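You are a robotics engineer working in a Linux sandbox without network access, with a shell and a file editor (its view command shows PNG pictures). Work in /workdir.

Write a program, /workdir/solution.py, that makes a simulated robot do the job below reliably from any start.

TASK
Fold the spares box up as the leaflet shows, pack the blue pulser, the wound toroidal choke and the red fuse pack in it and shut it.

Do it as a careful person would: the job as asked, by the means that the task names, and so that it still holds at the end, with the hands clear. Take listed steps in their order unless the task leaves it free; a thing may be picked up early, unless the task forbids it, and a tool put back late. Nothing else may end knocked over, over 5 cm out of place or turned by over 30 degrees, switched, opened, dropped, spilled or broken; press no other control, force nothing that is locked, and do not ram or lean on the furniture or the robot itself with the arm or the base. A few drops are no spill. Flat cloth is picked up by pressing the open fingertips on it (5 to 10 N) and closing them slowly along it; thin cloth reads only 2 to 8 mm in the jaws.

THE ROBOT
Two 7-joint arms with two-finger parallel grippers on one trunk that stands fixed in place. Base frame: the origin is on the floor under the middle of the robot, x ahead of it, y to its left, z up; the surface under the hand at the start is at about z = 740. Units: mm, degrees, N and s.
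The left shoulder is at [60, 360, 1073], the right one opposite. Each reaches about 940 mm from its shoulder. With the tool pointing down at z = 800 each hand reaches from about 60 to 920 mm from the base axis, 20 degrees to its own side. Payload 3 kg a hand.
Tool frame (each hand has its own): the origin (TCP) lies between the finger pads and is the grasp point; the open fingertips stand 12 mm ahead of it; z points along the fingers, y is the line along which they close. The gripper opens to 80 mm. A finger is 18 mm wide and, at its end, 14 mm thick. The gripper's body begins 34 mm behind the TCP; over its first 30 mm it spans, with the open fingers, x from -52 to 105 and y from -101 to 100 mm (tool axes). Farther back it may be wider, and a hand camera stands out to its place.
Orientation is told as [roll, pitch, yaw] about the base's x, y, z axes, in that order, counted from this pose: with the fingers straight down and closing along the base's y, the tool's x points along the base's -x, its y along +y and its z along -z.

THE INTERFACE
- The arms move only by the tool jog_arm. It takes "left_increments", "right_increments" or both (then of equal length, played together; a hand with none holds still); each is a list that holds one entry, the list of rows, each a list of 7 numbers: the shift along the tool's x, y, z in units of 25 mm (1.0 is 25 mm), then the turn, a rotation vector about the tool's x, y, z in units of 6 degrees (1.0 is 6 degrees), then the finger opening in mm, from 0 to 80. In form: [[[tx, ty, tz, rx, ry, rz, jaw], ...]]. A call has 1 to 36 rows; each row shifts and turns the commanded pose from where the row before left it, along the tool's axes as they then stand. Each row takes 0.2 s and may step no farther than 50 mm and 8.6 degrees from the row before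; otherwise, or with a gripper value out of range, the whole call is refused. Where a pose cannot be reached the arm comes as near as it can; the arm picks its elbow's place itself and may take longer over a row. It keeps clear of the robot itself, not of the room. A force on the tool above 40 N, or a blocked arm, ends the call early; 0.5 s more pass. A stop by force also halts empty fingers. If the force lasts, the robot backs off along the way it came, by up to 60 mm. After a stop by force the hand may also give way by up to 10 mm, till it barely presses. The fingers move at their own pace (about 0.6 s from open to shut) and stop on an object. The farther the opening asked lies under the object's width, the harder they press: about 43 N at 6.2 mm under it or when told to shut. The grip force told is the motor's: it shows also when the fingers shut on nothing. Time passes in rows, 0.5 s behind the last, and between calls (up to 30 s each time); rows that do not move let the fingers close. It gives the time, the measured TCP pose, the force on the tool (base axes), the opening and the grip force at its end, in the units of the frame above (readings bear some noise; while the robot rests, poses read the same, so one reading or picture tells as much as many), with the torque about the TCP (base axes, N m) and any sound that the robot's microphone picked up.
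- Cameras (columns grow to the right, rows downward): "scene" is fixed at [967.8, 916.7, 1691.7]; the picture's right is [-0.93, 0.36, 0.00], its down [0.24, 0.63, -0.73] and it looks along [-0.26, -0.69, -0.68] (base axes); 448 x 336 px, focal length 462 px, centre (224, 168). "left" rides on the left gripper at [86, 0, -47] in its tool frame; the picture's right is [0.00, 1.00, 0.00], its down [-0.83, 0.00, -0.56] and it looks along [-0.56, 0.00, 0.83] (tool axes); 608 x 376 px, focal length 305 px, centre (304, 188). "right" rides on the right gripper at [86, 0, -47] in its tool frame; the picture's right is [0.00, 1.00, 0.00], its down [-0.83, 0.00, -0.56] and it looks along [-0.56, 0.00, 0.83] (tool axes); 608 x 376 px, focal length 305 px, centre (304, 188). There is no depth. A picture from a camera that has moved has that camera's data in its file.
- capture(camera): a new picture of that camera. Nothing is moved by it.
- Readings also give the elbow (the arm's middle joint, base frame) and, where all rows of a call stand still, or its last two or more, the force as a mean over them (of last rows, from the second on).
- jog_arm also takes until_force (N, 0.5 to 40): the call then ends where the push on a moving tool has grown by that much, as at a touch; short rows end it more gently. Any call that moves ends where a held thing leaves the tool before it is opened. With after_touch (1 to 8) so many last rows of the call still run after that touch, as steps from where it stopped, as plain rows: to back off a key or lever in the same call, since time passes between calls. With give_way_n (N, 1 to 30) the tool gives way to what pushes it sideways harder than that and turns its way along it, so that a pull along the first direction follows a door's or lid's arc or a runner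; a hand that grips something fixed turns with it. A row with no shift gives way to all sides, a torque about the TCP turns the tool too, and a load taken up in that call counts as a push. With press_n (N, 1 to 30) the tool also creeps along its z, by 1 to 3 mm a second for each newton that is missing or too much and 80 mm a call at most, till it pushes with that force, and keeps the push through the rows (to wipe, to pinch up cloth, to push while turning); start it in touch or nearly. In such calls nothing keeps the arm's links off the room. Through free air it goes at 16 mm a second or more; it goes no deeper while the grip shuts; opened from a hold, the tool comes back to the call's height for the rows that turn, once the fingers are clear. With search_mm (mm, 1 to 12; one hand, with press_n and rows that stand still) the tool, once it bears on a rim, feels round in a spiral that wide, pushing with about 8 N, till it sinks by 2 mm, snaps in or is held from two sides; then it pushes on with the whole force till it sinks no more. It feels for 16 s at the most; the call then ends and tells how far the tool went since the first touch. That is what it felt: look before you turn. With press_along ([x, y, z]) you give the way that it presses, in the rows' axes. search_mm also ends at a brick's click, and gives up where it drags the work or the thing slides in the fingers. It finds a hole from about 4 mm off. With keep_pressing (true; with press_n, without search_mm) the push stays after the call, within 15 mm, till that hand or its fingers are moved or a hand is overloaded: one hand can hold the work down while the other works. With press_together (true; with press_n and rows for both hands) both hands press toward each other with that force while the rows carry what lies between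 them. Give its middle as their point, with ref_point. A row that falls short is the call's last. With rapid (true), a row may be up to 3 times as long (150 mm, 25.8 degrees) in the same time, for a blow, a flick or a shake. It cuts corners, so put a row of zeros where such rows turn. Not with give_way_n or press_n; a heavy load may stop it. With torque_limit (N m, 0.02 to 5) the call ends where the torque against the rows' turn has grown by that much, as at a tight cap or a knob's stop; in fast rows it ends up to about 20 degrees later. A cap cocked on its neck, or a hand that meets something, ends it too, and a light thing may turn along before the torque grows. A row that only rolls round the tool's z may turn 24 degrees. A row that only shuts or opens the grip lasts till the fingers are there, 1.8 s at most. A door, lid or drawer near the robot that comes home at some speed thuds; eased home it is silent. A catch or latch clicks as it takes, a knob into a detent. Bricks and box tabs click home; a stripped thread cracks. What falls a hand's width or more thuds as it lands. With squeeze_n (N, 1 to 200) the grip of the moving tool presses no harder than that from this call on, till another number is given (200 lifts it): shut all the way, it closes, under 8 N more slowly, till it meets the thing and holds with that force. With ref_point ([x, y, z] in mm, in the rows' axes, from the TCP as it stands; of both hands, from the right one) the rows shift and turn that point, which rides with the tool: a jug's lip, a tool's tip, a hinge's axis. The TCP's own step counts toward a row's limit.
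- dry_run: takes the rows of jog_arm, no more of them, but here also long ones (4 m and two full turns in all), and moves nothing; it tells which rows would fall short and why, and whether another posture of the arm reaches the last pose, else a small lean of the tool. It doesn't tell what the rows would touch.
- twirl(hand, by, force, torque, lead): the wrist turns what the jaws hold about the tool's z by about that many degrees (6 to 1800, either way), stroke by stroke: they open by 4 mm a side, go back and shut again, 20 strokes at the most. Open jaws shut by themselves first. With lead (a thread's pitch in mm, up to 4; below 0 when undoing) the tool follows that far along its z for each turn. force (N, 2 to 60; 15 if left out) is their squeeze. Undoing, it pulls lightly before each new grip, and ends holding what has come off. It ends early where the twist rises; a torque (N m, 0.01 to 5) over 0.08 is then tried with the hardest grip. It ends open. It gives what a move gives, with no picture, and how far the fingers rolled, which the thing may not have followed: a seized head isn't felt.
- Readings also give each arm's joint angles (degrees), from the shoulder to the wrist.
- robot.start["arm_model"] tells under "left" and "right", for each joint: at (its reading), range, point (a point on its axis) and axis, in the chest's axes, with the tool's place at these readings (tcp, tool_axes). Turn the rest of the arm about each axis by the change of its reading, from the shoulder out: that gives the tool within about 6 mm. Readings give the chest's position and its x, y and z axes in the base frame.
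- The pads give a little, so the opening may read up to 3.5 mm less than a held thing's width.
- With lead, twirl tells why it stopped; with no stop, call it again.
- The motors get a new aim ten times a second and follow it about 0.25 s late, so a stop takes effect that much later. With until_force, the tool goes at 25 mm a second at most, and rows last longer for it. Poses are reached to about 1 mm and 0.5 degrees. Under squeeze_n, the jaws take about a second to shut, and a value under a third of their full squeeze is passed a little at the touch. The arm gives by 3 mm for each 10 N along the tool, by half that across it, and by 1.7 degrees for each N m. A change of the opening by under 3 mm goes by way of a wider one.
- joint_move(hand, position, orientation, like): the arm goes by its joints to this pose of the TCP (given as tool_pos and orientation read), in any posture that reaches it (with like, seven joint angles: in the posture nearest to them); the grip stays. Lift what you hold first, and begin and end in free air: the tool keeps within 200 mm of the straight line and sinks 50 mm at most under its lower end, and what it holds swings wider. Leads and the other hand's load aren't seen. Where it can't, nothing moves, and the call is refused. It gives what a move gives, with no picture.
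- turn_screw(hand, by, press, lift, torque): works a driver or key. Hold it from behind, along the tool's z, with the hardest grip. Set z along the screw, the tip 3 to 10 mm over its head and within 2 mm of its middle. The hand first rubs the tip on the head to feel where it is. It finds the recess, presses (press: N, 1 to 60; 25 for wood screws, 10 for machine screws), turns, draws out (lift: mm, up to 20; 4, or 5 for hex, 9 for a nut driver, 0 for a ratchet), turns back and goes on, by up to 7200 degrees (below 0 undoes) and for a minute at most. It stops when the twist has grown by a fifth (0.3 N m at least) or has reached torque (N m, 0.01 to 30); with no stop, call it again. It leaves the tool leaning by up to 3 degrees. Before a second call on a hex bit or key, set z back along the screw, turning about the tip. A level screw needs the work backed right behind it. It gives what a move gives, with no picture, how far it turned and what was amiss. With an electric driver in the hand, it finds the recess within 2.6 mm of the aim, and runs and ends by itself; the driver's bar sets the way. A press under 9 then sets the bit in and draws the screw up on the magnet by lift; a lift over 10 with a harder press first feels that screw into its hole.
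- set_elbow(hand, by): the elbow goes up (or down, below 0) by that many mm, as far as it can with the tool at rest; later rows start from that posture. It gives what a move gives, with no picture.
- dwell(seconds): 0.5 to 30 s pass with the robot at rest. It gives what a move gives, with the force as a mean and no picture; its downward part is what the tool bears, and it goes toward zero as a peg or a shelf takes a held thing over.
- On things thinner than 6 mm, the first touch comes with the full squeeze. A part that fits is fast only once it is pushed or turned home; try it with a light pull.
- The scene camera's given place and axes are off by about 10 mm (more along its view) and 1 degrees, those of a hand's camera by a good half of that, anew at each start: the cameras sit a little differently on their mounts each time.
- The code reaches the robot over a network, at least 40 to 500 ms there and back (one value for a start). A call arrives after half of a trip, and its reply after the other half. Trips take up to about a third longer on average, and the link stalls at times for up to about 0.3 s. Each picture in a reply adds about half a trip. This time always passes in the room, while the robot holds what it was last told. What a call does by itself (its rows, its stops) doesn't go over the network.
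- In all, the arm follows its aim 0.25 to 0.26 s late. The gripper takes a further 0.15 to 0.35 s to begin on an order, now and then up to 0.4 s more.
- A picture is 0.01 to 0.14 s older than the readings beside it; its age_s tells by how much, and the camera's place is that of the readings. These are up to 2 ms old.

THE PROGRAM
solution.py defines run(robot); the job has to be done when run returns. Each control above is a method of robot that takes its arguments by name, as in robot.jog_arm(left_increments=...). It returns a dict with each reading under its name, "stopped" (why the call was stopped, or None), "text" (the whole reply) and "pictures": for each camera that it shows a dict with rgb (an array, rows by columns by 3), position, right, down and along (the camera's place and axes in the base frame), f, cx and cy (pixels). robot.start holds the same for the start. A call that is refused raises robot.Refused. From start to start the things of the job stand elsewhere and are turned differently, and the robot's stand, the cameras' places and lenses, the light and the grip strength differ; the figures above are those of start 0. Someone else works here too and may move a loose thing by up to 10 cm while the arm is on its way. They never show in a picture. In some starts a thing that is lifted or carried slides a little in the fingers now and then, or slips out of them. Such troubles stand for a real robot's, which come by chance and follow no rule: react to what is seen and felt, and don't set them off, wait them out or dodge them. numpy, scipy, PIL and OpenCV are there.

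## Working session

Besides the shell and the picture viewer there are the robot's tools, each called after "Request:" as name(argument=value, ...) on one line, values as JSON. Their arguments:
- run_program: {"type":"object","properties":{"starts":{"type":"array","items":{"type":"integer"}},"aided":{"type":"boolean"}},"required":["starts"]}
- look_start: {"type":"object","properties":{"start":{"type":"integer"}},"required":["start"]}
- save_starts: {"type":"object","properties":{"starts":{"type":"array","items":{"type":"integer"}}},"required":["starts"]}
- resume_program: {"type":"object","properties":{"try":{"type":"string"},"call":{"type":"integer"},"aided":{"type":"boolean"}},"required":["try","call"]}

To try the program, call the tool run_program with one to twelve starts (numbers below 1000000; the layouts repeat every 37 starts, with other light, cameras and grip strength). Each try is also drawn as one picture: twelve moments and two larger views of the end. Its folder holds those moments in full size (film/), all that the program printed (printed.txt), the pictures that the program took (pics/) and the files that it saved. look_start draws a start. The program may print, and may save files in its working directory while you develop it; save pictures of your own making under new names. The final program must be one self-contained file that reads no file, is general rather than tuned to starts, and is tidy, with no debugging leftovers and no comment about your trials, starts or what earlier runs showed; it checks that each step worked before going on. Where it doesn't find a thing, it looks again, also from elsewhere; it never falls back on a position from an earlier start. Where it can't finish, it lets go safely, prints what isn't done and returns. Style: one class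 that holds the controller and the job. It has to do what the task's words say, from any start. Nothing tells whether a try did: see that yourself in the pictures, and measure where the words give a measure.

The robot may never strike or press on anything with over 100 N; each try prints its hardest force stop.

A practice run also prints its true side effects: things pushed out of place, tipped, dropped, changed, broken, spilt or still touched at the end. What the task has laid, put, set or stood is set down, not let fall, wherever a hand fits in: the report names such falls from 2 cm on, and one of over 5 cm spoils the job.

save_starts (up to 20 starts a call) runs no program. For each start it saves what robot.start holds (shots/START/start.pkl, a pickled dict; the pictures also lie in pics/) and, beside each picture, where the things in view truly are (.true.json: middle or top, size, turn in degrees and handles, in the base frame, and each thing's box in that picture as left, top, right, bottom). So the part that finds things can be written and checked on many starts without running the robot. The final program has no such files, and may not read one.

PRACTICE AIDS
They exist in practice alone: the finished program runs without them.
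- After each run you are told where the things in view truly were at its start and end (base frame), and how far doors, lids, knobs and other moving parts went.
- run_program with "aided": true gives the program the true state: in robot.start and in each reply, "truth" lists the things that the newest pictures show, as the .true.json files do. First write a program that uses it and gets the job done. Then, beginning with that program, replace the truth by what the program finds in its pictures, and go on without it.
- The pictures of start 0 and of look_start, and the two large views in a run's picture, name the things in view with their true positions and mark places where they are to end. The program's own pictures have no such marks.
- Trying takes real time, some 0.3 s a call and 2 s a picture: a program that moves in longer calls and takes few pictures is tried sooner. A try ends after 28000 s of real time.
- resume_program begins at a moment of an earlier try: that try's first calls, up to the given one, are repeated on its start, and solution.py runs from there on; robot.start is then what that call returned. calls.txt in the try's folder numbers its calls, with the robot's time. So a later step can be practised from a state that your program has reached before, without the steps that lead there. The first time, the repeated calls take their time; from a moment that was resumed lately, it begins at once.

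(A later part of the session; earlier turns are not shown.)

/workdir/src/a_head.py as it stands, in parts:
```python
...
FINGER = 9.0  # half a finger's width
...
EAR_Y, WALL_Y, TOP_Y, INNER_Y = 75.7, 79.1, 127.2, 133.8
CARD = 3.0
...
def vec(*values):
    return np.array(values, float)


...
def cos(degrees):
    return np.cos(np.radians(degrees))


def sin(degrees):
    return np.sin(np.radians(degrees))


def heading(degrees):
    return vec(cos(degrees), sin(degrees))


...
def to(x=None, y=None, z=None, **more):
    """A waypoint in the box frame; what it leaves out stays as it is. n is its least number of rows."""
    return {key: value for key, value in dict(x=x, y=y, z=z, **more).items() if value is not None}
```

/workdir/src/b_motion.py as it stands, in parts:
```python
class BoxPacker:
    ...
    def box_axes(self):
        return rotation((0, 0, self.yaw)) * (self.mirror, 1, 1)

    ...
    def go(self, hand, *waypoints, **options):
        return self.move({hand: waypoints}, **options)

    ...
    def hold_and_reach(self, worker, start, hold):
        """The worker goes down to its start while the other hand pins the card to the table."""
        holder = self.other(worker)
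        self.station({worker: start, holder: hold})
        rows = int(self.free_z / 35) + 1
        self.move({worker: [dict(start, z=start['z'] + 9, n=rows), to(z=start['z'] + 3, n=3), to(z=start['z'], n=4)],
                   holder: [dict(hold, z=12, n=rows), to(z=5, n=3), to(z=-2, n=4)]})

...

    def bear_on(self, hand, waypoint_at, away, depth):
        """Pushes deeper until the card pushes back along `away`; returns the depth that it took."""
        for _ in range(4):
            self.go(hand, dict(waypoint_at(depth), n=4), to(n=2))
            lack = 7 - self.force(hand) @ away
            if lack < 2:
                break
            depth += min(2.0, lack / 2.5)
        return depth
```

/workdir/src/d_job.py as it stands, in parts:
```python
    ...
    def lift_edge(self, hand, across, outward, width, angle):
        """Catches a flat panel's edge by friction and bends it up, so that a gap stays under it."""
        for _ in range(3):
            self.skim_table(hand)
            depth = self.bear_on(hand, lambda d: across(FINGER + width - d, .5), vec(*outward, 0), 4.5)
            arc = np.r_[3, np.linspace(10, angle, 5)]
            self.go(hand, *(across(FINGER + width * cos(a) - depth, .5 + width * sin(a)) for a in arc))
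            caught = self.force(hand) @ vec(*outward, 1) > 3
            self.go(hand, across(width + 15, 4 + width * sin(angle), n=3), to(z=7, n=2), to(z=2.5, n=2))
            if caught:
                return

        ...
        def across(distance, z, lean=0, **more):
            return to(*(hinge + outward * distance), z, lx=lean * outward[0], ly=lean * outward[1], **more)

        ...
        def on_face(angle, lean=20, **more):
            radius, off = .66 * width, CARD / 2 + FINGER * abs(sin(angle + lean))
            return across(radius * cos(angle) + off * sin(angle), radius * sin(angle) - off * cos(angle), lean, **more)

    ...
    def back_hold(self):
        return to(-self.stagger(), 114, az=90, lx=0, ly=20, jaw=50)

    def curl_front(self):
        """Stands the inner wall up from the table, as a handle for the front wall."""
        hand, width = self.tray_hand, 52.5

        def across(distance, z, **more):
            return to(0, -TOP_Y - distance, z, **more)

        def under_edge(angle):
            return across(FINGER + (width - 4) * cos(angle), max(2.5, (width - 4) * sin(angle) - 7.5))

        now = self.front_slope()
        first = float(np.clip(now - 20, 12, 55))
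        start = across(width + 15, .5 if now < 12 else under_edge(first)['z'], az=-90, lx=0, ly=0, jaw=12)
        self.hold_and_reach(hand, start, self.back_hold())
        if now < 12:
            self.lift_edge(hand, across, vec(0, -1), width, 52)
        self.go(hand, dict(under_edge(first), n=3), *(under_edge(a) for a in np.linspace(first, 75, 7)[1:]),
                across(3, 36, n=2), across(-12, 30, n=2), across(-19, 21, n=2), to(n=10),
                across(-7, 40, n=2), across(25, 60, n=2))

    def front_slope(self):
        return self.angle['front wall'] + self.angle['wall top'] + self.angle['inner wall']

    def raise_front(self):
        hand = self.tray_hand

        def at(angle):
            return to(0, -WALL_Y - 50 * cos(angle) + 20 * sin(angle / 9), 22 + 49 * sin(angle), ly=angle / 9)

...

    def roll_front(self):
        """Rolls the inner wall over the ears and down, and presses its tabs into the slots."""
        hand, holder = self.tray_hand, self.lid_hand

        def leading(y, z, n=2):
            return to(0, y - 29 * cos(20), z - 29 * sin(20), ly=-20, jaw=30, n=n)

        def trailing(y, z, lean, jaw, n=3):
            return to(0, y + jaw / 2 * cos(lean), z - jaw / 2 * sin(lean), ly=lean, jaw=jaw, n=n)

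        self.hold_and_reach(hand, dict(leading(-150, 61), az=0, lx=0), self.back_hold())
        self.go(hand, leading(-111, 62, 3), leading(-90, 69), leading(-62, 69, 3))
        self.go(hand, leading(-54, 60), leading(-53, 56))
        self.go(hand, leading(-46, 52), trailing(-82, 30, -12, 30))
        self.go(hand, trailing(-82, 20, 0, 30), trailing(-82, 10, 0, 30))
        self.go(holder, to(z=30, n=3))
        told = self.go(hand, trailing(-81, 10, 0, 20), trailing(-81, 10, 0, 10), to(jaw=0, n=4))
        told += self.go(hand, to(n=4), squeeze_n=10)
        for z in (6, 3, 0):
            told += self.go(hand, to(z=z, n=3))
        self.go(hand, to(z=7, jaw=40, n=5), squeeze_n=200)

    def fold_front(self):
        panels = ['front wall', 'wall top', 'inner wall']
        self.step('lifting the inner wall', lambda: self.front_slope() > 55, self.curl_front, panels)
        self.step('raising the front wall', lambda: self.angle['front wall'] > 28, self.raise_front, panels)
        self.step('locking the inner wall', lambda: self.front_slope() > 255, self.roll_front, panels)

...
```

View /workdir/start0/pics/000_left.png

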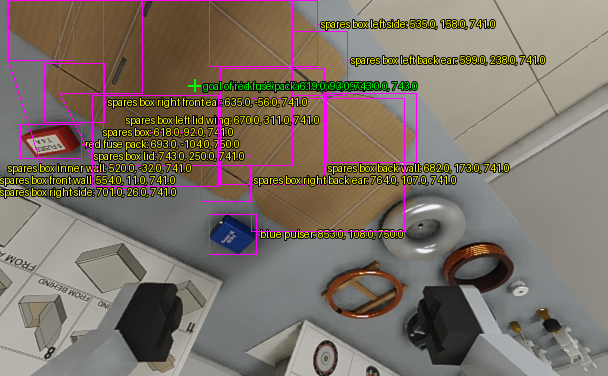

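```bash
cd /workdir; dev/L 046 | head -75 | cut -c1-170; echo; dev/L 034 | cut -c1-200 | tail -22; echo; dev/L 036 | cut -c1-200| tail
```

```text
yaw -58.0 [543. 48. 740.] left 1
#2 hold_and_reach t10 A[-144.3 -0.6 1.] F[0 0 -1] w20 B[24.8 0.5 4.7] F[1 -4 13] w60 | 
#3 bear_on t12 A[-136.8 -0.1 0.5] F[-8 0 1] w20 | box=[1 0]0t0
#4 lift_edge t14 A[-124.5 -0.1 30.6] F[0 0 -1] w20 | box=[2 1]0t0
#5 lift_edge t16 A[-144.7 -0.5 3.1] F[0 1 0] w20 | 
#6 skim_table t17 A[-144.6 -0.9 0.4] F[-1 -1 5] w20 | 
#7 bear_on t19 A[-141.7 -0.3 0.3] F[0 0 0] w20 | // stopped in row 4 (left hand): th
#8 bear_on t21 A[-136.5 -0.2 1.] F[-7 0 2] w20 B[26.2 1.2 4.4] F[3 -2 14] w60 | 
#9 lift_edge t23 A[-124.5 0.3 30.7] F[0 1 0] w20 | 
#10 lift_edge t25 A[-144.7 0.3 2.8] F[0 0 0] w20 | 
#11 skim_table t27 A[-144.2 0.4 0.5] F[-2 -1 6] w20 | 
#12 bear_on t28 A[-141.8 0.4 0.1] F[0 0 0] w20 | // stopped in row 3 (left hand): th
#13 bear_on t31 A[-136.1 0.3 1.1] F[-3 0 0] w20 B[26.5 2. 4.5] F[4 0 14] w60 | 
#14 bear_on t32 A[-136. 0.4 1.] F[-9 0 6] w20 | 
#15 lift_edge t34 A[-123.1 0.2 29.9] F[1 0 0] w20 | box=[2 2]0t0 LS=4
#16 lift_edge t37 A[-145. 0.2 3.] F[-1 -1 0] w20 | 
#17 fold_panel t40 A[-144.9 0.3 48.5] F[0 0 0] w20 | box=[4 2]0t0 LS=29
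#22 hold_and_reach t48 B[144.5 -0.1 0.4] F[1 -1 2] w20 A[-28.3 1.3 4.8] F[-3 0 16] w60 | 
#23 bear_on t50 B[137.9 0.1 0.3] F[7 0 2] w20 | 
#24 lift_edge t51 B[127.9 -0.5 30.] F[10 -1 2] w20 | box=[-1 1]0t0 RS=34
#25 lift_edge t54 B[144.9 0.1 2.1] F[1 0 0] w20 | RS=11
#26 fold_panel t62 B[56.9 0.5 17.8] F[9 -3 7] w20 | RS=151 RF=-45 RB=-44
#27 fold_panel t65 B[144.3 0.1 47.6] F[0 0 0] w20 | RS=84 RF=-19 RB=-19
#32 hold_and_reach t74 A[-145.3 0.5 4.6] F[1 1 1] w20 B[46.4 0.6 3.] F[0 -3 11] w60 | 
#33 fold_panel t82 A[-55.7 1.9 18.7] F[-9 -1 7] w20 | box=[2 1]0t0 LS=150 LF=-40 LB=-40
#34 fold_panel t84 A[-146. 0.3 49.] F[-1 0 0] w20 | LS=84 LF=-16 LB=-16
#39 hold_and_reach t96 B[-90.3 -103.2 10.4] F[0 1 0] w32 A[-18.7 115.5 5.6] F[-2 -4 17] w70 | box=[1 1]0t0
#40 fold_ear t104 B[-39.1 -114.6 24.4] F[0 0 0] w32 | LS=78 LF=72
#45 hold_and_reach t111 B[90.1 -104.1 10.8] F[0 0 0] w32 A[-19.6 115.2 5.7] F[-3 -4 15] w69 | 
#46 fold_ear t119 B[39.3 -113.8 23.3] F[0 1 0] w32 | RS=78 RF=72
#51 hold_and_reach t126 A[-89.8 103.1 11.2] F[0 0 0] w31 B[19.5 -115.2 5.6] F[1 -7 19] w70 | 
#52 fold_ear t134 A[-39.1 113.4 25.2] F[0 -1 0] w31 | box=[1 1]0t0 LB=85
#57 hold_and_reach t142 A[89.5 103.2 11.3] F[0 0 0] w31 B[19. -114.8 5.6] F[0 -5 18] w70 | box=[-1 0]0t0 RB=-16
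#58 fold_ear t150 A[38.3 112.9 23.1] F[1 -1 0] w31 | RB=85
#63 hold_and_reach t157 B[0.3 -195.3 0.8] F[0 -1 0] w12 A[-19.5 113.7 5.9] F[-5 -6 19] w50 | 
#64 bear_on t159 B[0.9 -186.6 0.6] F[1 -5 1] w13 | box=[1 2]0t0
#65 lift_edge t161 B[0.7 -166.9 41.8] F[1 -7 3] w12 | box=[1 5]0t0 FW=2 WT=29 IW=19
#66 lift_edge t163 B[-0.1 -194.1 2.6] F[-1 -1 -1] w12 | FW=0 WT=10 IW=5
#67 curl_front t170 B[0.5 -152.1 60.6] F[0 0 -1] w12 | WT=68 IW=7
#72 hold_and_reach t181 B[-0.7 -135.3 22.4] F[0 0 0] w60 A[-19.2 115.1 6.] F[-4 -5 18] w50 | box=[1 -1]0t0
#73 raise_front t189 B[-0.5 -115.8 109.7] F[0 0 0] w70 | box=[1 4]0t0 LS=74 FW=39 WT=51 IW=0
#78 hold_and_reach t196 B[-0.3 -177.9 50.9] F[0 -1 0] w30 A[-19.3 115.1 6.] F[-5 -4 17] w50 | box=[1 0]0t0
#79 roll_front t199 B[-0.2 -90.6 59.5] F[-1 -3 1] w30 | box=[1 0]0t1 LF=94 RF=94 FW=74 WT=74
#80 roll_front t200 B[-0.2 -79.5 50.8] F[1 -1 8] w30 | box=[1 0]0t0 LS=79 LF=110 RF=110 FW=85 WT=78 IW=2
#81 roll_front t202 B[0.7 -68.2 50.6] F[1 0 4] w30 | box=[2 8]0t0 LS=86 LF=102 RF=100 WT=82 // stopped in row 5 (right hand): t
#82 roll_front t204 B[-0.7 -66. 36.1] F[-1 4 9] w31 A[-19.3 116.9 5.8] F[-4 1 18] w50 | LS=90 RS=90 LF=89 RF=89 WT=85 IW=46
#83 roll_front t206 B[-0.1 -64.2 13.] F[0 6 8] w31 | FW=89 WT=97 IW=62
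#84 roll_front t207 A[-19.8 113.8 28.2] F[0 -1 0] w50 | box=[1 -2]0t0 IW=57
#85 roll_front t210 B[-1. -76.1 10.] F[0 1 3] w19 | box=[0 -5]0t0 WT=80 IW=87
#86 roll_front t212 B[-0.8 -76.9 9.3] F[1 1 3] w19 | box=[1 -6]0t0
#87 roll_front t213 B[-0.9 -76.9 9.3] F[0 -5 11] w19 | LS=88 RS=88
#88 roll_front t215 B[-0.9 -76.7 7.8] F[0 -3 16] w19 | 
#89 roll_front t216 B[-0.7 -76.6 6.] F[1 -6 20] w20 | box=[0 -5]0t0
#90 roll_front t218 B[-0.7 -77.9 6.] F[-1 1 3] w40 | box=[1 -6]0t0
#91 rise t219 A[-21.5 115.3 129.4] F[0 0 0] w50 B[0.2 -77.5 129.4] F[0 -1 0] w41 | box=[2 -18]0t4 FW=86 WT=75 IW=61 BW=-2
#94 station t222 A[-18.9 117.4 128.9] F[0 -2 -1] w50 B[0.7 -144.3 130.6] F[1 -3 0] w29 | box=[3 -84]0t15 FW=88 WT=78 IW=75 // stopped in row 7 (right hand): the held thin
#95 station t224 A[-18.7 115.9 130.1] F[0 0 -1] w50 B[0.6 -175. 129.5] F[0 1 0] w31 | box=[0 -64]0t0 LF=83 RF=83 FW=49 WT=64 IW=49 BW=0 // heard: thud
#96 hold_and_reach t228 B[-1.6 -176.3 51.3] F[0 0 0] w31 A[-18.1 115.8 5.9] F[-6 -4 16] w50 | box=[1 -63]0t0
#97 roll_front t230 B[-1.4 -102.7 61.3] F[-1 -1 1] w31 | box=[1 -58]0t0 LF=88 RF=88 FW=67 WT=68 IW=46 // stopped in row 8 (right hand): t
#98 roll_front t232 B[0.5 -89.6 59.4] F[1 -1 1] w30 A[-17.8 119.3 5.9] F[-1 4 15] w50 | box=[2 -57]0t0 LS=90 RS=90 FW=69 IW=49
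#99 roll_front t233 B[0.4 -79.8 47.7] F[-2 -1 5] w30 | FW=81 WT=60 IW=67
#100 roll_front t235 B[0.1 -66.8 33.3] F[-1 0 0] w30 | WT=67 IW=59
#101 roll_front t237 B[0.2 -66.6 12.9] F[1 0 5] w30 | LS=86 RS=86 LF=83 RF=83 FW=49 WT=64 IW=50
#102 roll_front t238 A[-18.6 114.5 28.7] F[0 -1 0] w49 | box=[2 -59]0t0
#103 roll_front t242 B[0.4 -75.2 12.4] F[-1 1 4] w0 | box=[1 -65]0t0
#104 roll_front t243 B[0.4 -75.2 12.4] F[-2 1 4] w0 | 
#105 roll_front t244 B[0.2 -75.1 10.7] F[0 2 9] w0 | IW=52
#106 roll_front t246 B[0.2 -74.2 8.] F[1 3 8] w0 | box=[1 -66]0t0 LS=89 RS=89 LF=86 RF=86 IW=55
#107 roll_front t247 B[-0.2 -73.7 5.6] F[1 3 12] w0 | LF=88 RF=88 IW=58
#108 roll_front t249 B[0.4 -76. 7.5] F[-1 0 1] w40 | box=[1 -68]0t0
#109 rise t250 A[-19.4 114.1 129.1] F[0 0 0] w49 B[1.3 -76.6 130.7] F[1 1 0] w40 | LS=85 RS=85 LF=83 RF=83 IW=50
#113 hold_and_reach t258 B[-0.6 -176.7 50.9] F[1 0 -1] w30 A[-14.8 115.5 5.9] F[-7 -2 19] w50 | 
#114 roll_front t261 B[0.5 -89.1 59.2] F[-1 0 0] w30 | box=[1 1]0t0
#115 roll_front t262 B[0.2 -82.3 51.5] F[1 -9 17] w31 | LS=88 LF=87 RF=87 WT=90 IW=24
#116 roll_front t265 B[1.5 -82.1 49.6] F[1 -3 6] w34 | box=[1 4]0t0 RS=89 FW=44 IW=28 // stopped in row 4 (right hand): t

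#1 t193 R[-0.4 -74. 17.7] F[0 3 0] w31 | box=[0 0 2]-93t0 LS=90 RS=90 RF=90 LB=87 RB=88 FW=89 WT=97 IW=62 LID=1
#2 t194 R[-0.4 -72.8 14.] F[2 4 5] w31 | 
#3 t195 R[-0.5 -72. 11.1] F[-1 7 8] w31 | box=[0 0 1]-93t0
#4 t197 R[-0.2 -71.6 11.2] F[-2 17 6] w24 | box=[0 -2 2]-93t0 WT=93 IW=67
#5 t198 R[-0.3 -74. 12.1] F[-1 13 8] w19 | box=[0 -2 1]-93t0 WT=82 IW=84
15.9
#6 t200 R[-0.1 -77.2 13.] F[1 14 10] w13 | WT=71 IW=104
14.9
#7 t201 R[-0.2 -77.3 13.] F[1 11 19] w13 | FW=90 WT=70
#8 t202 R[-0.3 -77.5 8.9] F[0 10 15] w12 | IW=106
#9 t204 R[-0.5 -77.8 7.] F[3 10 19] w11 | IW=107
#10 t207 R[-0.5 -78.1 7.5] F[0 1 0] w40 | box=[0 -2 2]-93t0 RS=89 IW=108
#11 t208 R[-1. -84.8 68.9] F[0 0 0] w40 | LS=89
#12 t210 L[-3. 96. 143.5] F[0 0 0] w40 R[-0.2 -151.1 149.9] F[0 1 0] w40 | box=[-1 -2 2]-93t0 LID=0
#13 look left box=[-1 -2 2]-93t0 LS=89 RS=89 LF=90 RF=90 LB=87 RB=88 FW=90 WT=70 IW=108

#1 t205 L[-44.9 114.7 20.2] F[-1 0 0] w40 | box=[-1 -2 1]-93t0 LID=0
#2 t206 R[-1.2 -77.3 6.9] F[0 -1 0] w9 | box=[-1 -1 2]-93t0 WT=71 IW=109 // stopped in row 1 (right hand): t
#3 t209 R[-0.4 -76.3 6.4] F[1 0 0] w9 | box=[-1 0 2]-93t0 LS=89 RS=89 WT=81 IW=100 // heard: click, click
#4 t210 R[-1.6 -75.6 6.1] F[1 0 4] w9 | box=[-2 1 1]-94t0
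#5 t212 R[-1.5 -75.6 5.9] F[2 0 3] w11 | box=[-2 0 2]-94t0 IW=98
#6 t213 R[-1.5 -75. 5.8] F[0 -1 6] w11 | 
#7 t216 R[-1.5 -75.1 5.9] F[0 0 0] w40 | 
#8 t217 R[-1. -76.9 69.1] F[0 0 0] w40 | 
#9 t220 L[0.8 100.7 149.6] F[-1 0 0] w40 R[-2.8 -149.9 149.6] F[0 1 0] w40 | 
#10 look left box=[-2 0 2]-94t0 LS=89 RS=89 LF=90 RF=90 LB=87 RB=88 FW=90 WT=81 IW=98
```

```bash
cd /workdir; cat runs/046_start6/printed.txt | tail -5; grep -n "def \(bite\|lift\|side\|edge\)" -A16 dev/st.py dev/lib2.py | head -70; grep -n "def pack" -A22 dev/st.py
```

```text
dev/st.py:27:def sides(c):
dev/st.py-28-    def mv(s, w, **k): return c.move(**{H[s]: w}, **k)
dev/st.py-29-    r = 48.3
dev/st.py-30-    for s in (-1, 1):
dev/st.py-31-        station(c, 60, **{H[-s]: P(-s * 25, 0, az=90 + 90 * s, lx=-s * 10, ly=0, j=50), H[s]: P(s * 143, 0, az=90 - 90 * s, lx=0, ly=0, j=50)})
dev/st.py-32-        c.move(**{H[-s]: PRESS, H[s]: [P(z=8, n=3), P(z=3, n=3), P(z=0, n=4)]})
dev/st.py-33-        ground(c, H[s])
dev/st.py-34-        def arc(a, d, h=0): return P(s * (90.5 + (r - d) * cosd(a)), 0, .3 + max(0, (r - d) * sind(a) - h))
dev/st.py-35-        for k in range(3):
dev/st.py-36-            if k == 0: mv(s, [dict(arc(0, 6), n=6), P(n=2)] + [arc(a, 6) for a in (3, 10, 20, 30, 38)])
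dev/st.py-37-            else: mv(s, [P(x=s * 137, n=2)] + [arc(a, 4, 7) for a in (12, 20, 30, 40, 50, 60, 70)] + [P(n=2)])
dev/st.py-38-            ok = k and s * c.F(H[s])[0] > 1.5
dev/st.py-39-            mv(s, [P(s * 143, 0, 24, n=3)])
dev/st.py-40-            if ok: break
dev/st.py-41-            mv(s, [P(z=6, n=2), P(z=2.5, n=2)], quiet=True)
dev/st.py-42-    station(c, 60, left=P(-142, 30, lx=0, j=30), right=P(142, -30, lx=0, j=30))
dev/st.py-43-    c.frame()
224:def pack(c, h='right'):
225-    mv = lambda ws, **k: c.move(**{h: ws}, **k)
226-    c.frame()
227-    for name, to, turn in (('blue pulser', (-35, -25), 0), ('wound toroidal choke', (35, -25), 0), ('red fuse pack', (0, 35), 0)):
228-        t = c.T[name]; p = c.B.T @ (np.array(t['centre']) - c.C)
229-        az = (t['yaw'] + turn - c.yaw + 90) % 180 - 90
230-        mv([P(z=90), P(p[0], p[1], 90, az=az, lx=0, ly=0, j=78), P(z=20, n=3), P(z=4, n=2), P(n=3)]); f0 = c.F(h)[2]
231-        mv([P(j=0, n=5), P(z=70, n=4), P(n=4)]); print('weight', f0 - c.F(h)[2])
232-        mv([P(*to, 70, az=0), P(z=20, n=3), P(z=8, n=3), P(n=2)])
233-        mv([P(j=c.last[h + '_width'] + 8, n=4), P(z=90, n=4)])
234-def shut(c, h='left'):
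235-    mv = lambda ws, **k: c.move(**{h: ws}, **k)
236-    X = -25; o = OTHER[h]; ov = lambda ws, **k: c.move(**{o: ws}, **k)
237-    c.frame()
238-    c.move(**{h: [P(X - 100, 300, 220, az=90, lx=0, ly=10, j=30), P(X), P(z=80, n=4), P(y=250, n=3)], o: [P(15, -110, 90, az=-90, ly=-25, j=60), P(z=30, n=3), P(y=-90, n=2)]})
239-    mv([P(X, 87 + 196 * cosd(a), 196 * sind(a) - 38 + (a - 40) / 4) for a in range(40, 91, 5)] + [P(n=10)])
240-    def arc(a, r, **k): return P(X, 79.1 + 10 + r * cosd(a), 48.5 + r * sind(a), ly=20, **k)
241-    mv([arc(a, 122 - (a - 90) / 2) for a in range(95, 131, 5)])
242-    mv([arc(a, 102) for a in range(135, 161, 5)])
243-    def e(y, z, n=3): return P(25, y - 8, z - 4, j=20, n=n)
244-    ov([e(-112, 30), e(-112, 76), e(-100, 76)])
245-    ov([e(-85, 68)])
246-    ov([e(-70, 64)])
```

```bash
cd /workdir; python3 - <<'P'
s=open('src/d_job.py').read()
s=s.replace("""            depth = self.bear_on(hand, lambda d: across(FINGER + width - d, .5), vec(*outward, 0), 4.5)
            arc = np.r_[3, np.linspace(10, angle, 5)]
""","""            depth = self.bear_on(hand, lambda d: across(FINGER + width - d, .7), vec(*outward, 0), 6, 12)
            arc = np.r_[2, 5, 8, 12, np.linspace(17, angle, 4)]
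""")
s=s.replace("""        now = self.front_slope()
        first =""","""        def on_face(angle, **more):
            radius, off = 40 + FINGER * cos(angle + 20), CARD / 2 + FINGER * abs(sin(angle + 20))
            return across(3 + radius * cos(angle) + off * sin(angle), 7 + radius * sin(angle) - off * cos(angle), ly=-20, **more)

        now = self.front_slope()
        first =""")
s=s.replace("""                across(3, 36, n=2), across(-12, 30, n=2), across(-19, 21, n=2), to(n=10),
                across(-7, 40, n=2), across(25, 60, n=2))
""","""                *(on_face(a, n=2) for a in range(95, 186, 15)), to(n=12))
        self.go(hand, *(on_face(a) for a in range(170, 79, -15)), across(30, 60, ly=0, n=2))
""")
a=s.index("        self.go(holder, to(z=30, n=3))\n        told")
b=s.index("    def fold_front")
s=s[:a]+"""        self.go(hand, trailing(-81, 10, 0, 20))
        self.go(hand, trailing(-81, 10, 0, 10))
        self.go(hand, to(jaw=0, n=4))

"""+s[b:]
open('src/d_job.py','w').write(s)
s=open('src/b_motion.py').read()
s=s.replace("def bear_on(self, hand, waypoint_at, away, depth):","def bear_on(self, hand, waypoint_at, away, depth, push=7):").replace("lack = 7 - self.force","lack = push - self.force")
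open('src/b_motion.py','w').write(s)
P
dev/mk 's.curl_front(); s.rise(); s.survey(); s.raise_front(); s.rise(); s.survey(); s.roll_front()' Aided 046 61
```

```text
(no output)
```

Request:
resume_program(try="046_start6", call=61, aided=true)

```text
start 6: the program ran to its end; ended at 216 s after 27 calls; force stops 3, the hardest at 54 N; side effects: kitbox front is still touched; kitbox inner is still touched; kitbox back is still touched; picture: runs/047_start6/film.png
truly, at the start (base frame, mm): spares box middle [543.0, 48.0, 741.0], turned -58.0 degrees; blue pulser middle [872.0, 63.0, 750.0], turned 59.0 degrees; spares box inside top [545.0, 49.0, 743.0], turned -58.0 degrees; wound toroidal choke middle [612.0, -147.0, 750.0], turned -180.0 degrees; red fuse pack middle [770.0, -56.0, 750.0], turned -134.0 degrees; spares box right front ear middle [509.0, -97.0, 741.0], turned to -0.0 degrees (shut 90.0, open 0.0); spares box left side middle [488.0, 138.0, 741.0], turned to 0.0 degrees (shut 90.0, open 0.0); spares box left back ear middle [575.0, 192.0, 741.0], turned to 0.0 degrees (shut 90.0, open 0.0); spares box right side middle [599.0, -42.0, 741.0], turned to 0.0 degrees (shut 90.0, open 0.0); spares box wall top middle [432.0, -21.0, 741.0], turned to -0.0 degrees (shut 90.0, open 0.0); spares box inner wall middle [409.0, -35.0, 741.0], turned to 0.0 degrees (shut 90.0, open 0.0); spares box front wall middle [455.0, -6.0, 741.0], turned to -0.0 degrees (shut 90.0, open 0.0); spares box left front ear middle [399.0, 83.0, 741.0], turned to -0.0 degrees (shut 90.0, open 0.0); spares box left lid wing middle [667.0, 236.0, 741.0], turned to 0.0 degrees (shut 90.0, open 0.0); spares box back wall middle [631.0, 102.0, 741.0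], turned to -0.0 degrees (shut 90.0, open 0.0); spares box right back ear middle [686.0, 12.0, 741.0], turned to 0.0 degrees (shut 90.0, open 0.0)
truly, at the end (base frame, mm): spares box middle [558.0, 51.0, 741.0], turned -59.0 degrees; blue pulser middle [872.0, 63.0, 750.0], turned 59.0 degrees; spares box inside top [560.0, 52.0, 743.0], turned -59.0 degrees; wound toroidal choke middle [612.0, -147.0, 750.0], turned -180.0 degrees; red fuse pack middle [770.0, -56.0, 750.0], turned -134.0 degrees; spares box inner wall middle [500.0, 15.0, 768.0], turned to 89.5 degrees (shut 90.0, open 0.0); spares box front wall middle [490.0, 9.0, 766.0], turned to 88.7 degrees (shut 90.0, open 0.0); spares box wall top middle [493.0, 11.0, 790.0], turned to 78.5 degrees (shut 90.0, open 0.0); spares box back wall middle [646.0, 104.0, 741.0], turned to -0.1 degrees (shut 90.0, open 0.0); spares box left back ear middle [596.0, 138.0, 766.0], turned to 85.0 degrees (shut 90.0, open 0.0); spares box right front ear middle [520.0, -33.0, 766.0], turned to 89.5 degrees (shut 90.0, open 0.0); spares box left front ear middle [466.0, 56.0, 766.0], turned to 89.5 degrees (shut 90.0, open 0.0); spares box right back ear middle [653.0, 45.0, 766.0], turned to 84.7 degrees (shut 90.0, open 0.0); spares box lid middle [730.0, 155.0, 742.0], turned to 0.6 degrees (shut 90.0, open 0.0); spares box right side middle [601.0, -19.0, 766.0], turned to 89.8 degrees (shut 90.0, open 0.0); spares box left side middle [516.0, 121.0, 766.0], turned to 89.7 degrees (shut 90.0, open 0.0)
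truly, parts that move: spares box right front ear turns from 90 (shut) to 0 (open) degrees: -0 at the start, -44.6 to 119.3 on the way, 89.5 at the end; spares box left side turns from 90 (shut) to 0 (open) degrees: 0 at the start, 0 to 149.8 on the way, 89.7 at the end; spares box left back ear turns from 90 (shut) to 0 (open) degrees: 0 at the start, -40 to 85.3 on the way, 85 at the end; spares box right side turns from 90 (shut) to 0 (open) degrees: 0 at the start, 0 to 151 on the way, 89.8 at the end; spares box wall top turns from 90 (shut) to 0 (open) degrees: -0 at the start, -0 to 134.3 on the way, 78.5 at the end; spares box inner wall turns from 90 (shut) to 0 (open) degrees: 0 at the start, -1.2 to 89.5 on the way, 89.5 at the end; spares box front wall turns from 90 (shut) to 0 (open) degrees: -0 at the start, -0.1 to 88.7 on the way, 88.7 at the end; spares box left front ear turns from 90 (shut) to 0 (open) degrees: -0 at the start, -40.1 to 119.5 on the way, 89.5 at the end
```

```bash
cd /workdir; dev/L | cut -c1-190
```

```text
#62 station t154 A[-19.7 113.7 129.9] F[0 0 0] w50 B[0.1 -195.7 129.6] F[0 0 0] w12 | box=[0 0]0t0 LS=77 RS=78 LF=72 RF=72 LB=85 RB=85
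#63 hold_and_reach t157 B[-0.4 -195.1 0.9] F[0 0 0] w12 A[-19.7 113.9 5.7] F[-5 -7 19] w50 | box=[1 1]0t0
#64 bear_on t159 B[0.6 -185.7 0.4] F[0 -6 2] w12 | box=[1 3]0t0
#65 bear_on t161 B[0.8 -184.6 0.2] F[1 -10 3] w12 | box=[1 4]0t0
#66 lift_edge t163 B[0.4 -162.4 42.5] F[1 -5 2] w12 | box=[1 7]0t0 WT=31 IW=23
#67 lift_edge t165 B[0.1 -194.6 2.7] F[0 0 1] w12 | box=[1 5]0t0 WT=12 IW=7
#68 curl_front t173 B[-0.2 -98.9 13.3] F[1 -3 8] w12 | LF=97 RF=97 WT=134 IW=33
#69 curl_front t176 B[-0. -157.3 60.] F[0 -1 0] w12 | LF=72 RF=72 WT=74 IW=22
#74 hold_and_reach t187 B[-0.3 -135.5 22.6] F[1 0 -1] w60 A[-19.6 114.2 5.9] F[-5 -5 18] w49 | 
#75 raise_front t195 B[0.1 -115.1 110.5] F[0 0 1] w70 | box=[1 4]0t0 LS=74 FW=39 WT=58 IW=-1
#80 hold_and_reach t203 B[-0.1 -177.6 50.] F[-1 0 0] w30 A[-19.4 113.7 5.9] F[-3 -5 17] w49 | 
#81 roll_front t205 B[0.2 -89.9 58.9] F[0 -2 1] w29 | box=[0 0]0t1 LF=94 RF=94 FW=70 WT=79 IW=3
#82 roll_front t207 B[0.1 -79.3 50.3] F[2 -1 10] w30 | box=[0 0]0t0 RS=80 LF=110 RF=110 FW=79 WT=84
#83 roll_front t208 B[-0.4 -68.4 45.7] F[1 -15 30] w28 | box=[1 1]0t0 LS=92 RS=92 LF=120 RF=119 FW=87 WT=92 IW=5
#84 roll_front t209 B[-0.5 -66.4 46.8] F[-1 1 2] w30 | box=[0 7]0t0 LS=90 RS=90 LF=92 RF=91 FW=79 WT=95 IW=9 // stopped in row 2 (right hand): t
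#85 roll_front t212 B[-0.1 -65.1 13.1] F[1 5 8] w31 A[-19. 115.6 6.] F[-4 -2 21] w50 | LF=90 FW=89 WT=98 IW=61
#86 roll_front t214 B[-0.3 -65. 13.] F[0 17 2] w23 | box=[0 4]-1t0 WT=96 IW=63
#87 roll_front t215 B[-0.2 -70.1 14.2] F[-2 15 5] w17 | box=[0 2]-1t0 WT=80 IW=87
#88 roll_front t216 B[-0.1 -70.3 14.2] F[-2 14 6] w17 | IW=89
```

```bash
cd /workdir; python3 - <<'P'
s=open('src/d_job.py').read()
a=s.index("    def curl_front"); b=s.index("    def front_slope")
s=s[:a]+'''    def curl_front(self):
        """Creases the inner wall and stands it up. Pushing down on its edge keeps the narrow wall top from giving way."""
        hand, width = self.tray_hand, 46

        def across(distance, z, **more):
            return to(0, -INNER_Y - distance, z, **more)

        def on_edge(angle):
            lean, overlap = np.interp(angle, (50, 110), (0, 22)), np.interp(angle, (35, 110), (6, 20))
            distance, z = vec(0, 2) + width * heading(angle) + (FINGER - 3) * heading(lean) - overlap * heading(lean + 90)
            return across(distance, max(2.5, z), ly=lean)

        def on_face(angle, **more):
            distance, z = vec(FINGER, 3) + 27 * heading(angle) + CARD / 2 * heading(angle - 90)
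            return across(distance, z, ly=np.interp(angle, (110, 160), (20, 0)), **more)

        now = self.front_slope()
        first = float(np.clip(now - 20, 12, 50))
        start = across(width + 15, .5 if now < 12 else on_edge(first)['z'], az=-90, lx=0, ly=0, jaw=12)
        self.hold_and_reach(hand, start, self.back_hold())
        if now < 12:
            self.lift_edge(hand, across, vec(0, -1), width, 52)
        self.go(hand, dict(on_edge(first), n=3), *(on_edge(a) for a in np.linspace(first, 60, 7)[1:]))
        self.go(hand, *(on_edge(a) for a in np.linspace(60, 110, 7)[1:]))
        self.go(hand, *(on_face(a, n=2) for a in (125, 138, 151, 164)), to(n=12))
        self.go(hand, across(2, 32, n=2), across(28, 55, n=2))

'''+s[b:]
s=s.replace("""        self.go(hand, leading(-111, 62, 3), leading(-90, 69), leading(-62, 69, 3))
""","""        self.go(hand, leading(-111, 62, 3))
        self.go(hand, leading(-90, 69))
        self.go(hand, leading(-62, 69, 3))
""").replace("""        self.go(hand, leading(-46, 52), trailing(-82, 30, -12, 30))
""","""        self.go(hand, leading(-46, 52))
        self.go(hand, trailing(-82, 30, -12, 30))
""")
open('src/d_job.py','w').write(s)
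P
dev/mk 's.curl_front(); s.rise(); s.survey(); s.raise_front(); s.rise(); s.survey(); s.roll_front()' Aided 046 61
```

```text
(no output)
```

Request:
resume_program(try="046_start6", call=61, aided=true)

```text
start 6: the program ran to its end; ended at 220 s after 33 calls; force stops 1, the hardest at 40 N; side effects: kitbox back is still touched; picture: runs/048_start6/film.png
truly, at the start (base frame, mm): spares box middle [543.0, 48.0, 741.0], turned -58.0 degrees; blue pulser middle [872.0, 63.0, 750.0], turned 59.0 degrees; spares box inside top [545.0, 49.0, 743.0], turned -58.0 degrees; wound toroidal choke middle [612.0, -147.0, 750.0], turned -180.0 degrees; red fuse pack middle [770.0, -56.0, 750.0], turned -134.0 degrees; spares box right front ear middle [509.0, -97.0, 741.0], turned to -0.0 degrees (shut 90.0, open 0.0); spares box left side middle [488.0, 138.0, 741.0], turned to 0.0 degrees (shut 90.0, open 0.0); spares box left back ear middle [575.0, 192.0, 741.0], turned to 0.0 degrees (shut 90.0, open 0.0); spares box right side middle [599.0, -42.0, 741.0], turned to 0.0 degrees (shut 90.0, open 0.0); spares box wall top middle [432.0, -21.0, 741.0], turned to -0.0 degrees (shut 90.0, open 0.0); spares box inner wall middle [409.0, -35.0, 741.0], turned to 0.0 degrees (shut 90.0, open 0.0); spares box front wall middle [455.0, -6.0, 741.0], turned to -0.0 degrees (shut 90.0, open 0.0); spares box left front ear middle [399.0, 83.0, 741.0], turned to -0.0 degrees (shut 90.0, open 0.0); spares box left lid wing middle [667.0, 236.0, 741.0], turned to 0.0 degrees (shut 90.0, open 0.0); spares box back wall middle [631.0, 102.0, 741.0], turned to -0.0 degrees (shut 90.0, open 0.0); spares box right back ear middle [686.0, 12.0,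 741.0], turned to 0.0 degrees (shut 90.0, open 0.0)
truly, at the end (base frame, mm): spares box middle [554.0, 47.0, 742.0], turned -58.0 degrees; blue pulser middle [872.0, 63.0, 750.0], turned 59.0 degrees; spares box inside top [555.0, 48.0, 743.0], turned -58.0 degrees; wound toroidal choke middle [612.0, -147.0, 750.0], turned -180.0 degrees; red fuse pack middle [770.0, -56.0, 750.0], turned -134.0 degrees; spares box back wall middle [642.0, 101.0, 741.0], turned to -0.1 degrees (shut 90.0, open 0.0); spares box front wall middle [466.0, -7.0, 742.0], turned to 0.1 degrees (shut 90.0, open 0.0); spares box wall top middle [442.0, -21.0, 742.0], turned to 8.0 degrees (shut 90.0, open 0.0); spares box left back ear middle [589.0, 140.0, 771.0], turned to 85.1 degrees (shut 90.0, open 0.0); spares box right front ear middle [512.0, -48.0, 771.0], turned to 71.5 degrees (shut 90.0, open 0.0); spares box left front ear middle [450.0, 54.0, 771.0], turned to 72.0 degrees (shut 90.0, open 0.0); spares box inner wall middle [420.0, -34.0, 750.0], turned to 9.2 degrees (shut 90.0, open 0.0); spares box lid middle [725.0, 153.0, 742.0], turned to 0.4 degrees (shut 90.0, open 0.0); spares box right back ear middle [652.0, 37.0, 771.0], turned to 84.8 degrees (shut 90.0, open 0.0); spares box left side middle [508.0, 122.0, 765.0], turned to 76.9 degrees (shut 90.0, open 0.0); spares box right side middle [599.0, -26.0, 765.0], turned to 77.9 degrees (shut 90.0, open 0.0)
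truly, parts that move: spares box right front ear turns from 90 (shut) to 0 (open) degrees: -0 at the start, -0 to 71.6 on the way, 71.5 at the end; spares box left side turns from 90 (shut) to 0 (open) degrees: 0 at the start, 0 to 76.9 on the way, 76.9 at the end; spares box left back ear turns from 90 (shut) to 0 (open) degrees: 0 at the start, 0 to 85.2 on the way, 85.1 at the end; spares box right side turns from 90 (shut) to 0 (open) degrees: 0 at the start, 0 to 77.9 on the way, 77.9 at the end; spares box wall top turns from 90 (shut) to 0 (open) degrees: -0 at the start, -0 to 24.2 on the way, 8 at the end; spares box inner wall turns from 90 (shut) to 0 (open) degrees: 0 at the start, 0 to 26.3 on the way, 9.2 at the end; spares box front wall turns from 90 (shut) to 0 (open) degrees: -0 at the start, -0 to 0.1 on the way, 0.1 at the end; spares box left front ear turns from 90 (shut) to 0 (open) degrees: -0 at the start, -0 to 72.2 on the way, 72 at the end
```

```bash
cd /workdir; dev/L | cut -c1-190
```

```text
#62 station t154 A[-19.4 114.1 130.] F[0 0 0] w50 B[0.1 -195.9 129.8] F[0 0 0] w12 | box=[0 0]0t0 LS=77 RS=78 LF=72 RF=72 LB=85 RB=85
#63 hold_and_reach t157 B[-0.4 -195. 1.2] F[0 0 0] w12 A[-19.4 113.6 5.8] F[-5 -7 18] w50 | 
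#64 skim_table t158 B[-0.6 -195.4 0.5] F[0 1 0] w12 | 
#65 bear_on t159 B[-0.3 -191.2 0.3] F[0 0 0] w12 | // stopped in row 3 (right hand): t
#66 bear_on t162 B[0.5 -186.4 0.3] F[0 -7 2] w12 A[-18.1 115.9 5.9] F[-3 -3 18] w50 | box=[2 3]0t0
#67 bear_on t164 B[0.5 -185.3 0.3] F[0 -11 4] w12 | 
#68 lift_edge t166 B[0.3 -166.3 37.8] F[0 -8 4] w12 | box=[1 6]0t0 WT=24 IW=26
#69 lift_edge t168 B[-0.7 -195. 2.7] F[1 0 0] w12 | WT=8 IW=9
#70 curl_front t171 B[0.2 -163.9 31.8] F[1 0 0] w12 | 
#71 curl_front t172 B[0.8 -132.1 29.7] F[0 1 0] w12 | box=[2 6]0t0
#72 curl_front t177 B[-0.3 -117.6 12.9] F[-1 0 0] w12 | 
#73 curl_front t179 B[0.5 -163.1 55.9] F[0 -1 0] w12 | 
#78 hold_and_reach t190 B[-0.3 -134.9 22.1] F[0 0 0] w60 A[-19.2 115.1 5.8] F[-4 -4 18] w49 | 
#79 raise_front t198 B[-0.6 -115.6 109.7] F[0 0 0] w70 | 
#84 hold_and_reach t206 B[-0.4 -177.5 51.2] F[0 0 0] w30 A[-18.2 113.9 5.8] F[-2 -4 18] w49 | box=[1 1]0t0
#85 roll_front t207 B[-0.5 -139.1 52.5] F[0 0 0] w30 | 
#86 roll_front t208 B[-0.8 -117.8 59.5] F[-1 0 0] w30 | 
#87 roll_front t210 B[-0.7 -89.8 59.2] F[0 0 0] w30 | 
#88 roll_front t211 B[-0.1 -80.4 46.4] F[1 0 0] w30 | 
#89 roll_front t212 B[-0.3 -73.6 41.4] F[0 0 0] w30 | 
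#90 roll_front t214 B[-0.6 -67.7 33.5] F[0 0 0] w30 | 
#91 roll_front t216 B[-0.2 -68.1 9.9] F[0 0 1] w30 | 
#92 roll_front t217 B[-0.5 -71. 10.3] F[0 0 0] w20 | 
#93 roll_front t218 B[-0.9 -76.6 10.3] F[0 0 0] w10 | 
#94 roll_front t220 B[-1. -76.3 10.1] F[0 0 1] w0 | 
```

```bash
cd /workdir; python3 - <<'P'
s=open('src/d_job.py').read()
s=s.replace("""            self.go(hand, across(width + 15, 4 + width * sin(angle), n=3), to(z=7, n=2), to(z=2.5, n=2))
""","""            self.origin = self.origin - self.box_axes[:, :2] @ outward * (depth - 3)
            self.go(hand, across(width + 17, 4 + width * sin(angle), n=3), to(z=7, n=2), to(z=2.5, n=2))
""").replace("(FINGER - 3) * heading(lean)","(FINGER - 4) * heading(lean)")
open('src/d_job.py','w').write(s)
P
dev/mk 's.curl_front(); s.rise(); s.survey(); s.raise_front(); s.rise(); s.survey(); s.roll_front()' Aided 046 61
```

```text
(no output)
```

Request:
resume_program(try="046_start6", call=61, aided=true)

```text
start 6: the program ran to its end; ended at 223 s after 34 calls; force stops 2, the hardest at 54 N; side effects: kitbox front is still touched; kitbox inner is still touched; kitbox back is still touched; picture: runs/049_start6/film.png
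truly, at the start (base frame, mm): spares box middle [543.0, 48.0, 741.0], turned -58.0 degrees; blue pulser middle [872.0, 63.0, 750.0], turned 59.0 degrees; spares box inside top [545.0, 49.0, 743.0], turned -58.0 degrees; wound toroidal choke middle [612.0, -147.0, 750.0], turned -180.0 degrees; red fuse pack middle [770.0, -56.0, 750.0], turned -134.0 degrees; spares box right front ear middle [509.0, -97.0, 741.0], turned to -0.0 degrees (shut 90.0, open 0.0); spares box left side middle [488.0, 138.0, 741.0], turned to 0.0 degrees (shut 90.0, open 0.0); spares box left back ear middle [575.0, 192.0, 741.0], turned to 0.0 degrees (shut 90.0, open 0.0); spares box right side middle [599.0, -42.0, 741.0], turned to 0.0 degrees (shut 90.0, open 0.0); spares box wall top middle [432.0, -21.0, 741.0], turned to -0.0 degrees (shut 90.0, open 0.0); spares box inner wall middle [409.0, -35.0, 741.0], turned to 0.0 degrees (shut 90.0, open 0.0); spares box front wall middle [455.0, -6.0, 741.0], turned to -0.0 degrees (shut 90.0, open 0.0); spares box left front ear middle [399.0, 83.0, 741.0], turned to -0.0 degrees (shut 90.0, open 0.0); spares box left lid wing middle [667.0, 236.0, 741.0], turned to 0.0 degrees (shut 90.0, open 0.0); spares box back wall middle [631.0, 102.0, 741.0], turned to -0.0 degrees (shut 90.0, open 0.0); spares box right back ear middle [686.0, 12.0, 741.0], turned to 0.0 degrees (shut 90.0, open 0.0)
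truly, at the end (base frame, mm): spares box middle [559.0, 49.0, 743.0], turned -59.0 degrees; blue pulser middle [872.0, 63.0, 750.0], turned 59.0 degrees; spares box inside top [561.0, 50.0, 744.0], turned -59.0 degrees; wound toroidal choke middle [612.0, -147.0, 750.0], turned -180.0 degrees; red fuse pack middle [770.0, -56.0, 750.0], turned -134.0 degrees; spares box front wall middle [492.0, 8.0, 768.0], turned to 90.6 degrees (shut 90.0, open 0.0); spares box inner wall middle [498.0, 12.0, 771.0], turned to 121.0 degrees (shut 90.0, open 0.0); spares box back wall middle [647.0, 103.0, 741.0], turned to 0.6 degrees (shut 90.0, open 0.0); spares box wall top middle [495.0, 10.0, 793.0], turned to 58.3 degrees (shut 90.0, open 0.0); spares box left back ear middle [597.0, 138.0, 766.0], turned to 85.1 degrees (shut 90.0, open 0.0); spares box left front ear middle [467.0, 55.0, 769.0], turned to 89.9 degrees (shut 90.0, open 0.0); spares box right front ear middle [523.0, -35.0, 769.0], turned to 89.9 degrees (shut 90.0, open 0.0); spares box right back ear middle [655.0, 43.0, 766.0], turned to 84.8 degrees (shut 90.0, open 0.0); spares box lid middle [731.0, 154.0, 742.0], turned to 0.6 degrees (shut 90.0, open 0.0); spares box left side middle [517.0, 120.0, 767.0], turned to 87.8 degrees (shut 90.0, open 0.0); spares box right side middle [603.0, -21.0, 767.0], turned to 87.8 degrees (shut 90.0, open 0.0)
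truly, parts that move: spares box right front ear turns from 90 (shut) to 0 (open) degrees: -0 at the start, -0 to 118.1 on the way, 89.9 at the end; spares box left side turns from 90 (shut) to 0 (open) degrees: 0 at the start, 0 to 87.8 on the way, 87.8 at the end; spares box left back ear turns from 90 (shut) to 0 (open) degrees: 0 at the start, 0 to 85.2 on the way, 85.1 at the end; spares box right side turns from 90 (shut) to 0 (open) degrees: 0 at the start, 0 to 87.8 on the way, 87.8 at the end; spares box wall top turns from 90 (shut) to 0 (open) degrees: -0 at the start, -0 to 58.3 on the way, 58.3 at the end; spares box inner wall turns from 90 (shut) to 0 (open) degrees: 0 at the start, 0 to 145.7 on the way, 121 at the end; spares box front wall turns from 90 (shut) to 0 (open) degrees: -0 at the start, -0.1 to 94.1 on the way, 90.6 at the end; spares box left front ear turns from 90 (shut) to 0 (open) degrees: -0 at the start, -0 to 117.8 on the way, 89.9 at the end
```

```bash
cd /workdir; dev/L | cut -c1-190
```

```text
#62 station t154 A[-19.9 114.4 130.3] F[0 0 0] w50 B[0.2 -195.8 129.5] F[0 0 0] w12 | box=[0 0]0t0 LS=77 RS=78 LF=72 RF=72 LB=85 RB=85
#63 hold_and_reach t157 B[-0.4 -195.4 0.5] F[0 0 -1] w12 A[-19.3 114. 5.8] F[-5 -7 18] w49 | 
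#64 bear_on t159 B[-0. -186.1 0.6] F[0 -1 2] w12 | box=[1 3]0t0 // stopped in row 6 (right hand): t
#65 bear_on t161 B[0.4 -185.4 0.4] F[1 -7 1] w12 A[-18.7 116.5 5.8] F[-5 -1 20] w50 | 
#66 bear_on t163 B[0.7 -184.7 0.6] F[2 -10 3] w12 | box=[1 4]0t0
#67 bear_on t164 B[0.9 -183.8 0.3] F[1 -12 5] w12 | box=[2 5]0t0
#68 lift_edge t167 B[0.3 -166.3 38.1] F[2 -13 8] w12 | box=[1 7]0t0 WT=19 IW=30
#69 lift_edge t169 B[-0.6 -197.4 2.1] F[1 0 0] w12 | box=[1 0]0t0 WT=5 IW=11
#70 curl_front t172 B[-0.3 -164.1 32.5] F[1 -7 5] w12 | WT=17 IW=47
#71 curl_front t174 B[-0.3 -131.3 29.8] F[0 -3 3] w12 | WT=13 IW=104
#72 curl_front t178 B[0.2 -118.2 13.8] F[2 -3 2] w12 | LF=80 RF=80 IW=146
#73 curl_front t180 B[0. -162.1 55.2] F[0 -1 0] w12 | LF=72 RF=72 WT=6 IW=81
#78 hold_and_reach t191 B[-0.6 -135.3 22.5] F[0 0 0] w61 A[-19. 115.4 6.] F[-2 -2 17] w49 | box=[1 1]0t0
#79 raise_front t199 B[-0.2 -115.4 109.5] F[0 1 -1] w70 | box=[1 4]0t0 LS=74 FW=40 IW=45
#84 hold_and_reach t206 B[-1.1 -177.4 51.4] F[0 0 1] w30 A[-18.7 114.6 5.9] F[-3 -5 18] w49 | box=[1 1]0t0
#85 roll_front t208 B[-0.3 -139. 52.6] F[0 0 0] w30 | FW=44 IW=59
#86 roll_front t209 B[-0.3 -117.6 60.1] F[0 0 0] w30 | box=[1 1]0t1 LF=78 RF=78 FW=59 IW=66
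#87 roll_front t210 B[-0.3 -89.7 60.2] F[-1 -1 0] w30 | box=[1 1]0t0 LF=83 RF=83 FW=71 WT=8 IW=76
#88 roll_front t212 B[-0.1 -78.1 55.6] F[0 -1 17] w31 | LF=97 RF=97 FW=81 IW=80
#89 roll_front t213 B[-0.1 -70.2 52.2] F[0 3 17] w32 | LS=76 LF=108 RF=109 FW=89
#90 roll_front t214 B[-0.4 -64.2 50.7] F[4 -7 36] w30 | LS=81 RS=81 LF=118 RF=118 FW=94 WT=17 IW=74
#91 roll_front t215 B[0.4 -62.4 50.7] F[0 1 1] w30 | box=[2 7]0t0 LF=89 RF=89 FW=87 WT=11 IW=91 // stopped in row 2 (right hand): t
#92 roll_front t218 B[-0.6 -65.6 13.2] F[0 4 6] w30 A[-18.3 115.8 5.6] F[-2 0 19] w49 | LS=87 RS=87 FW=90 WT=34 IW=125
#93 roll_front t219 B[-0.6 -68.7 9.8] F[-1 11 -1] w22 | box=[2 5]-1t0 WT=41
#94 roll_front t221 B[-0. -72.6 10.3] F[-1 14 -2] w10 | box=[2 2]-1t1 WT=55 IW=123
#95 roll_front t223 B[-0. -73. 9.9] F[-1 14 -1] w9 | WT=58 IW=121
```

```bash
cd /workdir; python3 - <<'P'
s=open('src/d_job.py').read()
a=s.index("    def roll_front"); b=s.index("    def fold_front")
s=s[:a]+'''    def roll_front(self):
        """Stands the front wall up, rolls the inner wall over the ears and down, and presses its tabs into the slots."""
        hand = self.tray_hand

        def pad(y, z, lean=-15, jaw=60, n=2):
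            """Places the end of the inner finger's pad."""
            return to(0, y - jaw / 2 * cos(lean), z + jaw / 2 * sin(lean), ly=lean, jaw=jaw, n=n)

        def on_wall(angle):
            return pad(-WALL_Y - 15 - 50 * cos(angle), max(25, 50 * sin(angle) - 3), n=1)

        first = min(self.angle['front wall'], 60)
        self.hold_and_reach(hand, dict(on_wall(first - 20), z=on_wall(first)['z'], az=0, lx=0), self.back_hold())
        self.go(hand, *(on_wall(a) for a in np.linspace(first, 91, 7)))
        self.go(hand, pad(-92, 54), pad(-85, 60), pad(-72, 61))
        self.go(hand, pad(-57, 55))
        self.go(hand, pad(-51, 44))
        self.go(hand, pad(-50, 29, -8, 50), pad(-53, 14, 0, 40))
        self.go(self.lid_hand, to(z=30, n=3))
        self.go(hand, pad(-69, 14, 0, 12, 3), to(jaw=0, n=5), squeeze_n=10)
        for z in (9, 6, 3, 0):
            self.go(hand, to(z=z, n=3))
        self.go(hand, to(z=9, jaw=60, n=5), squeeze_n=200)

'''+s[b:]
open('src/d_job.py','w').write(s)
P
dev/mk 's.roll_front()' Aided 049 82
```

```text
(no output)
```

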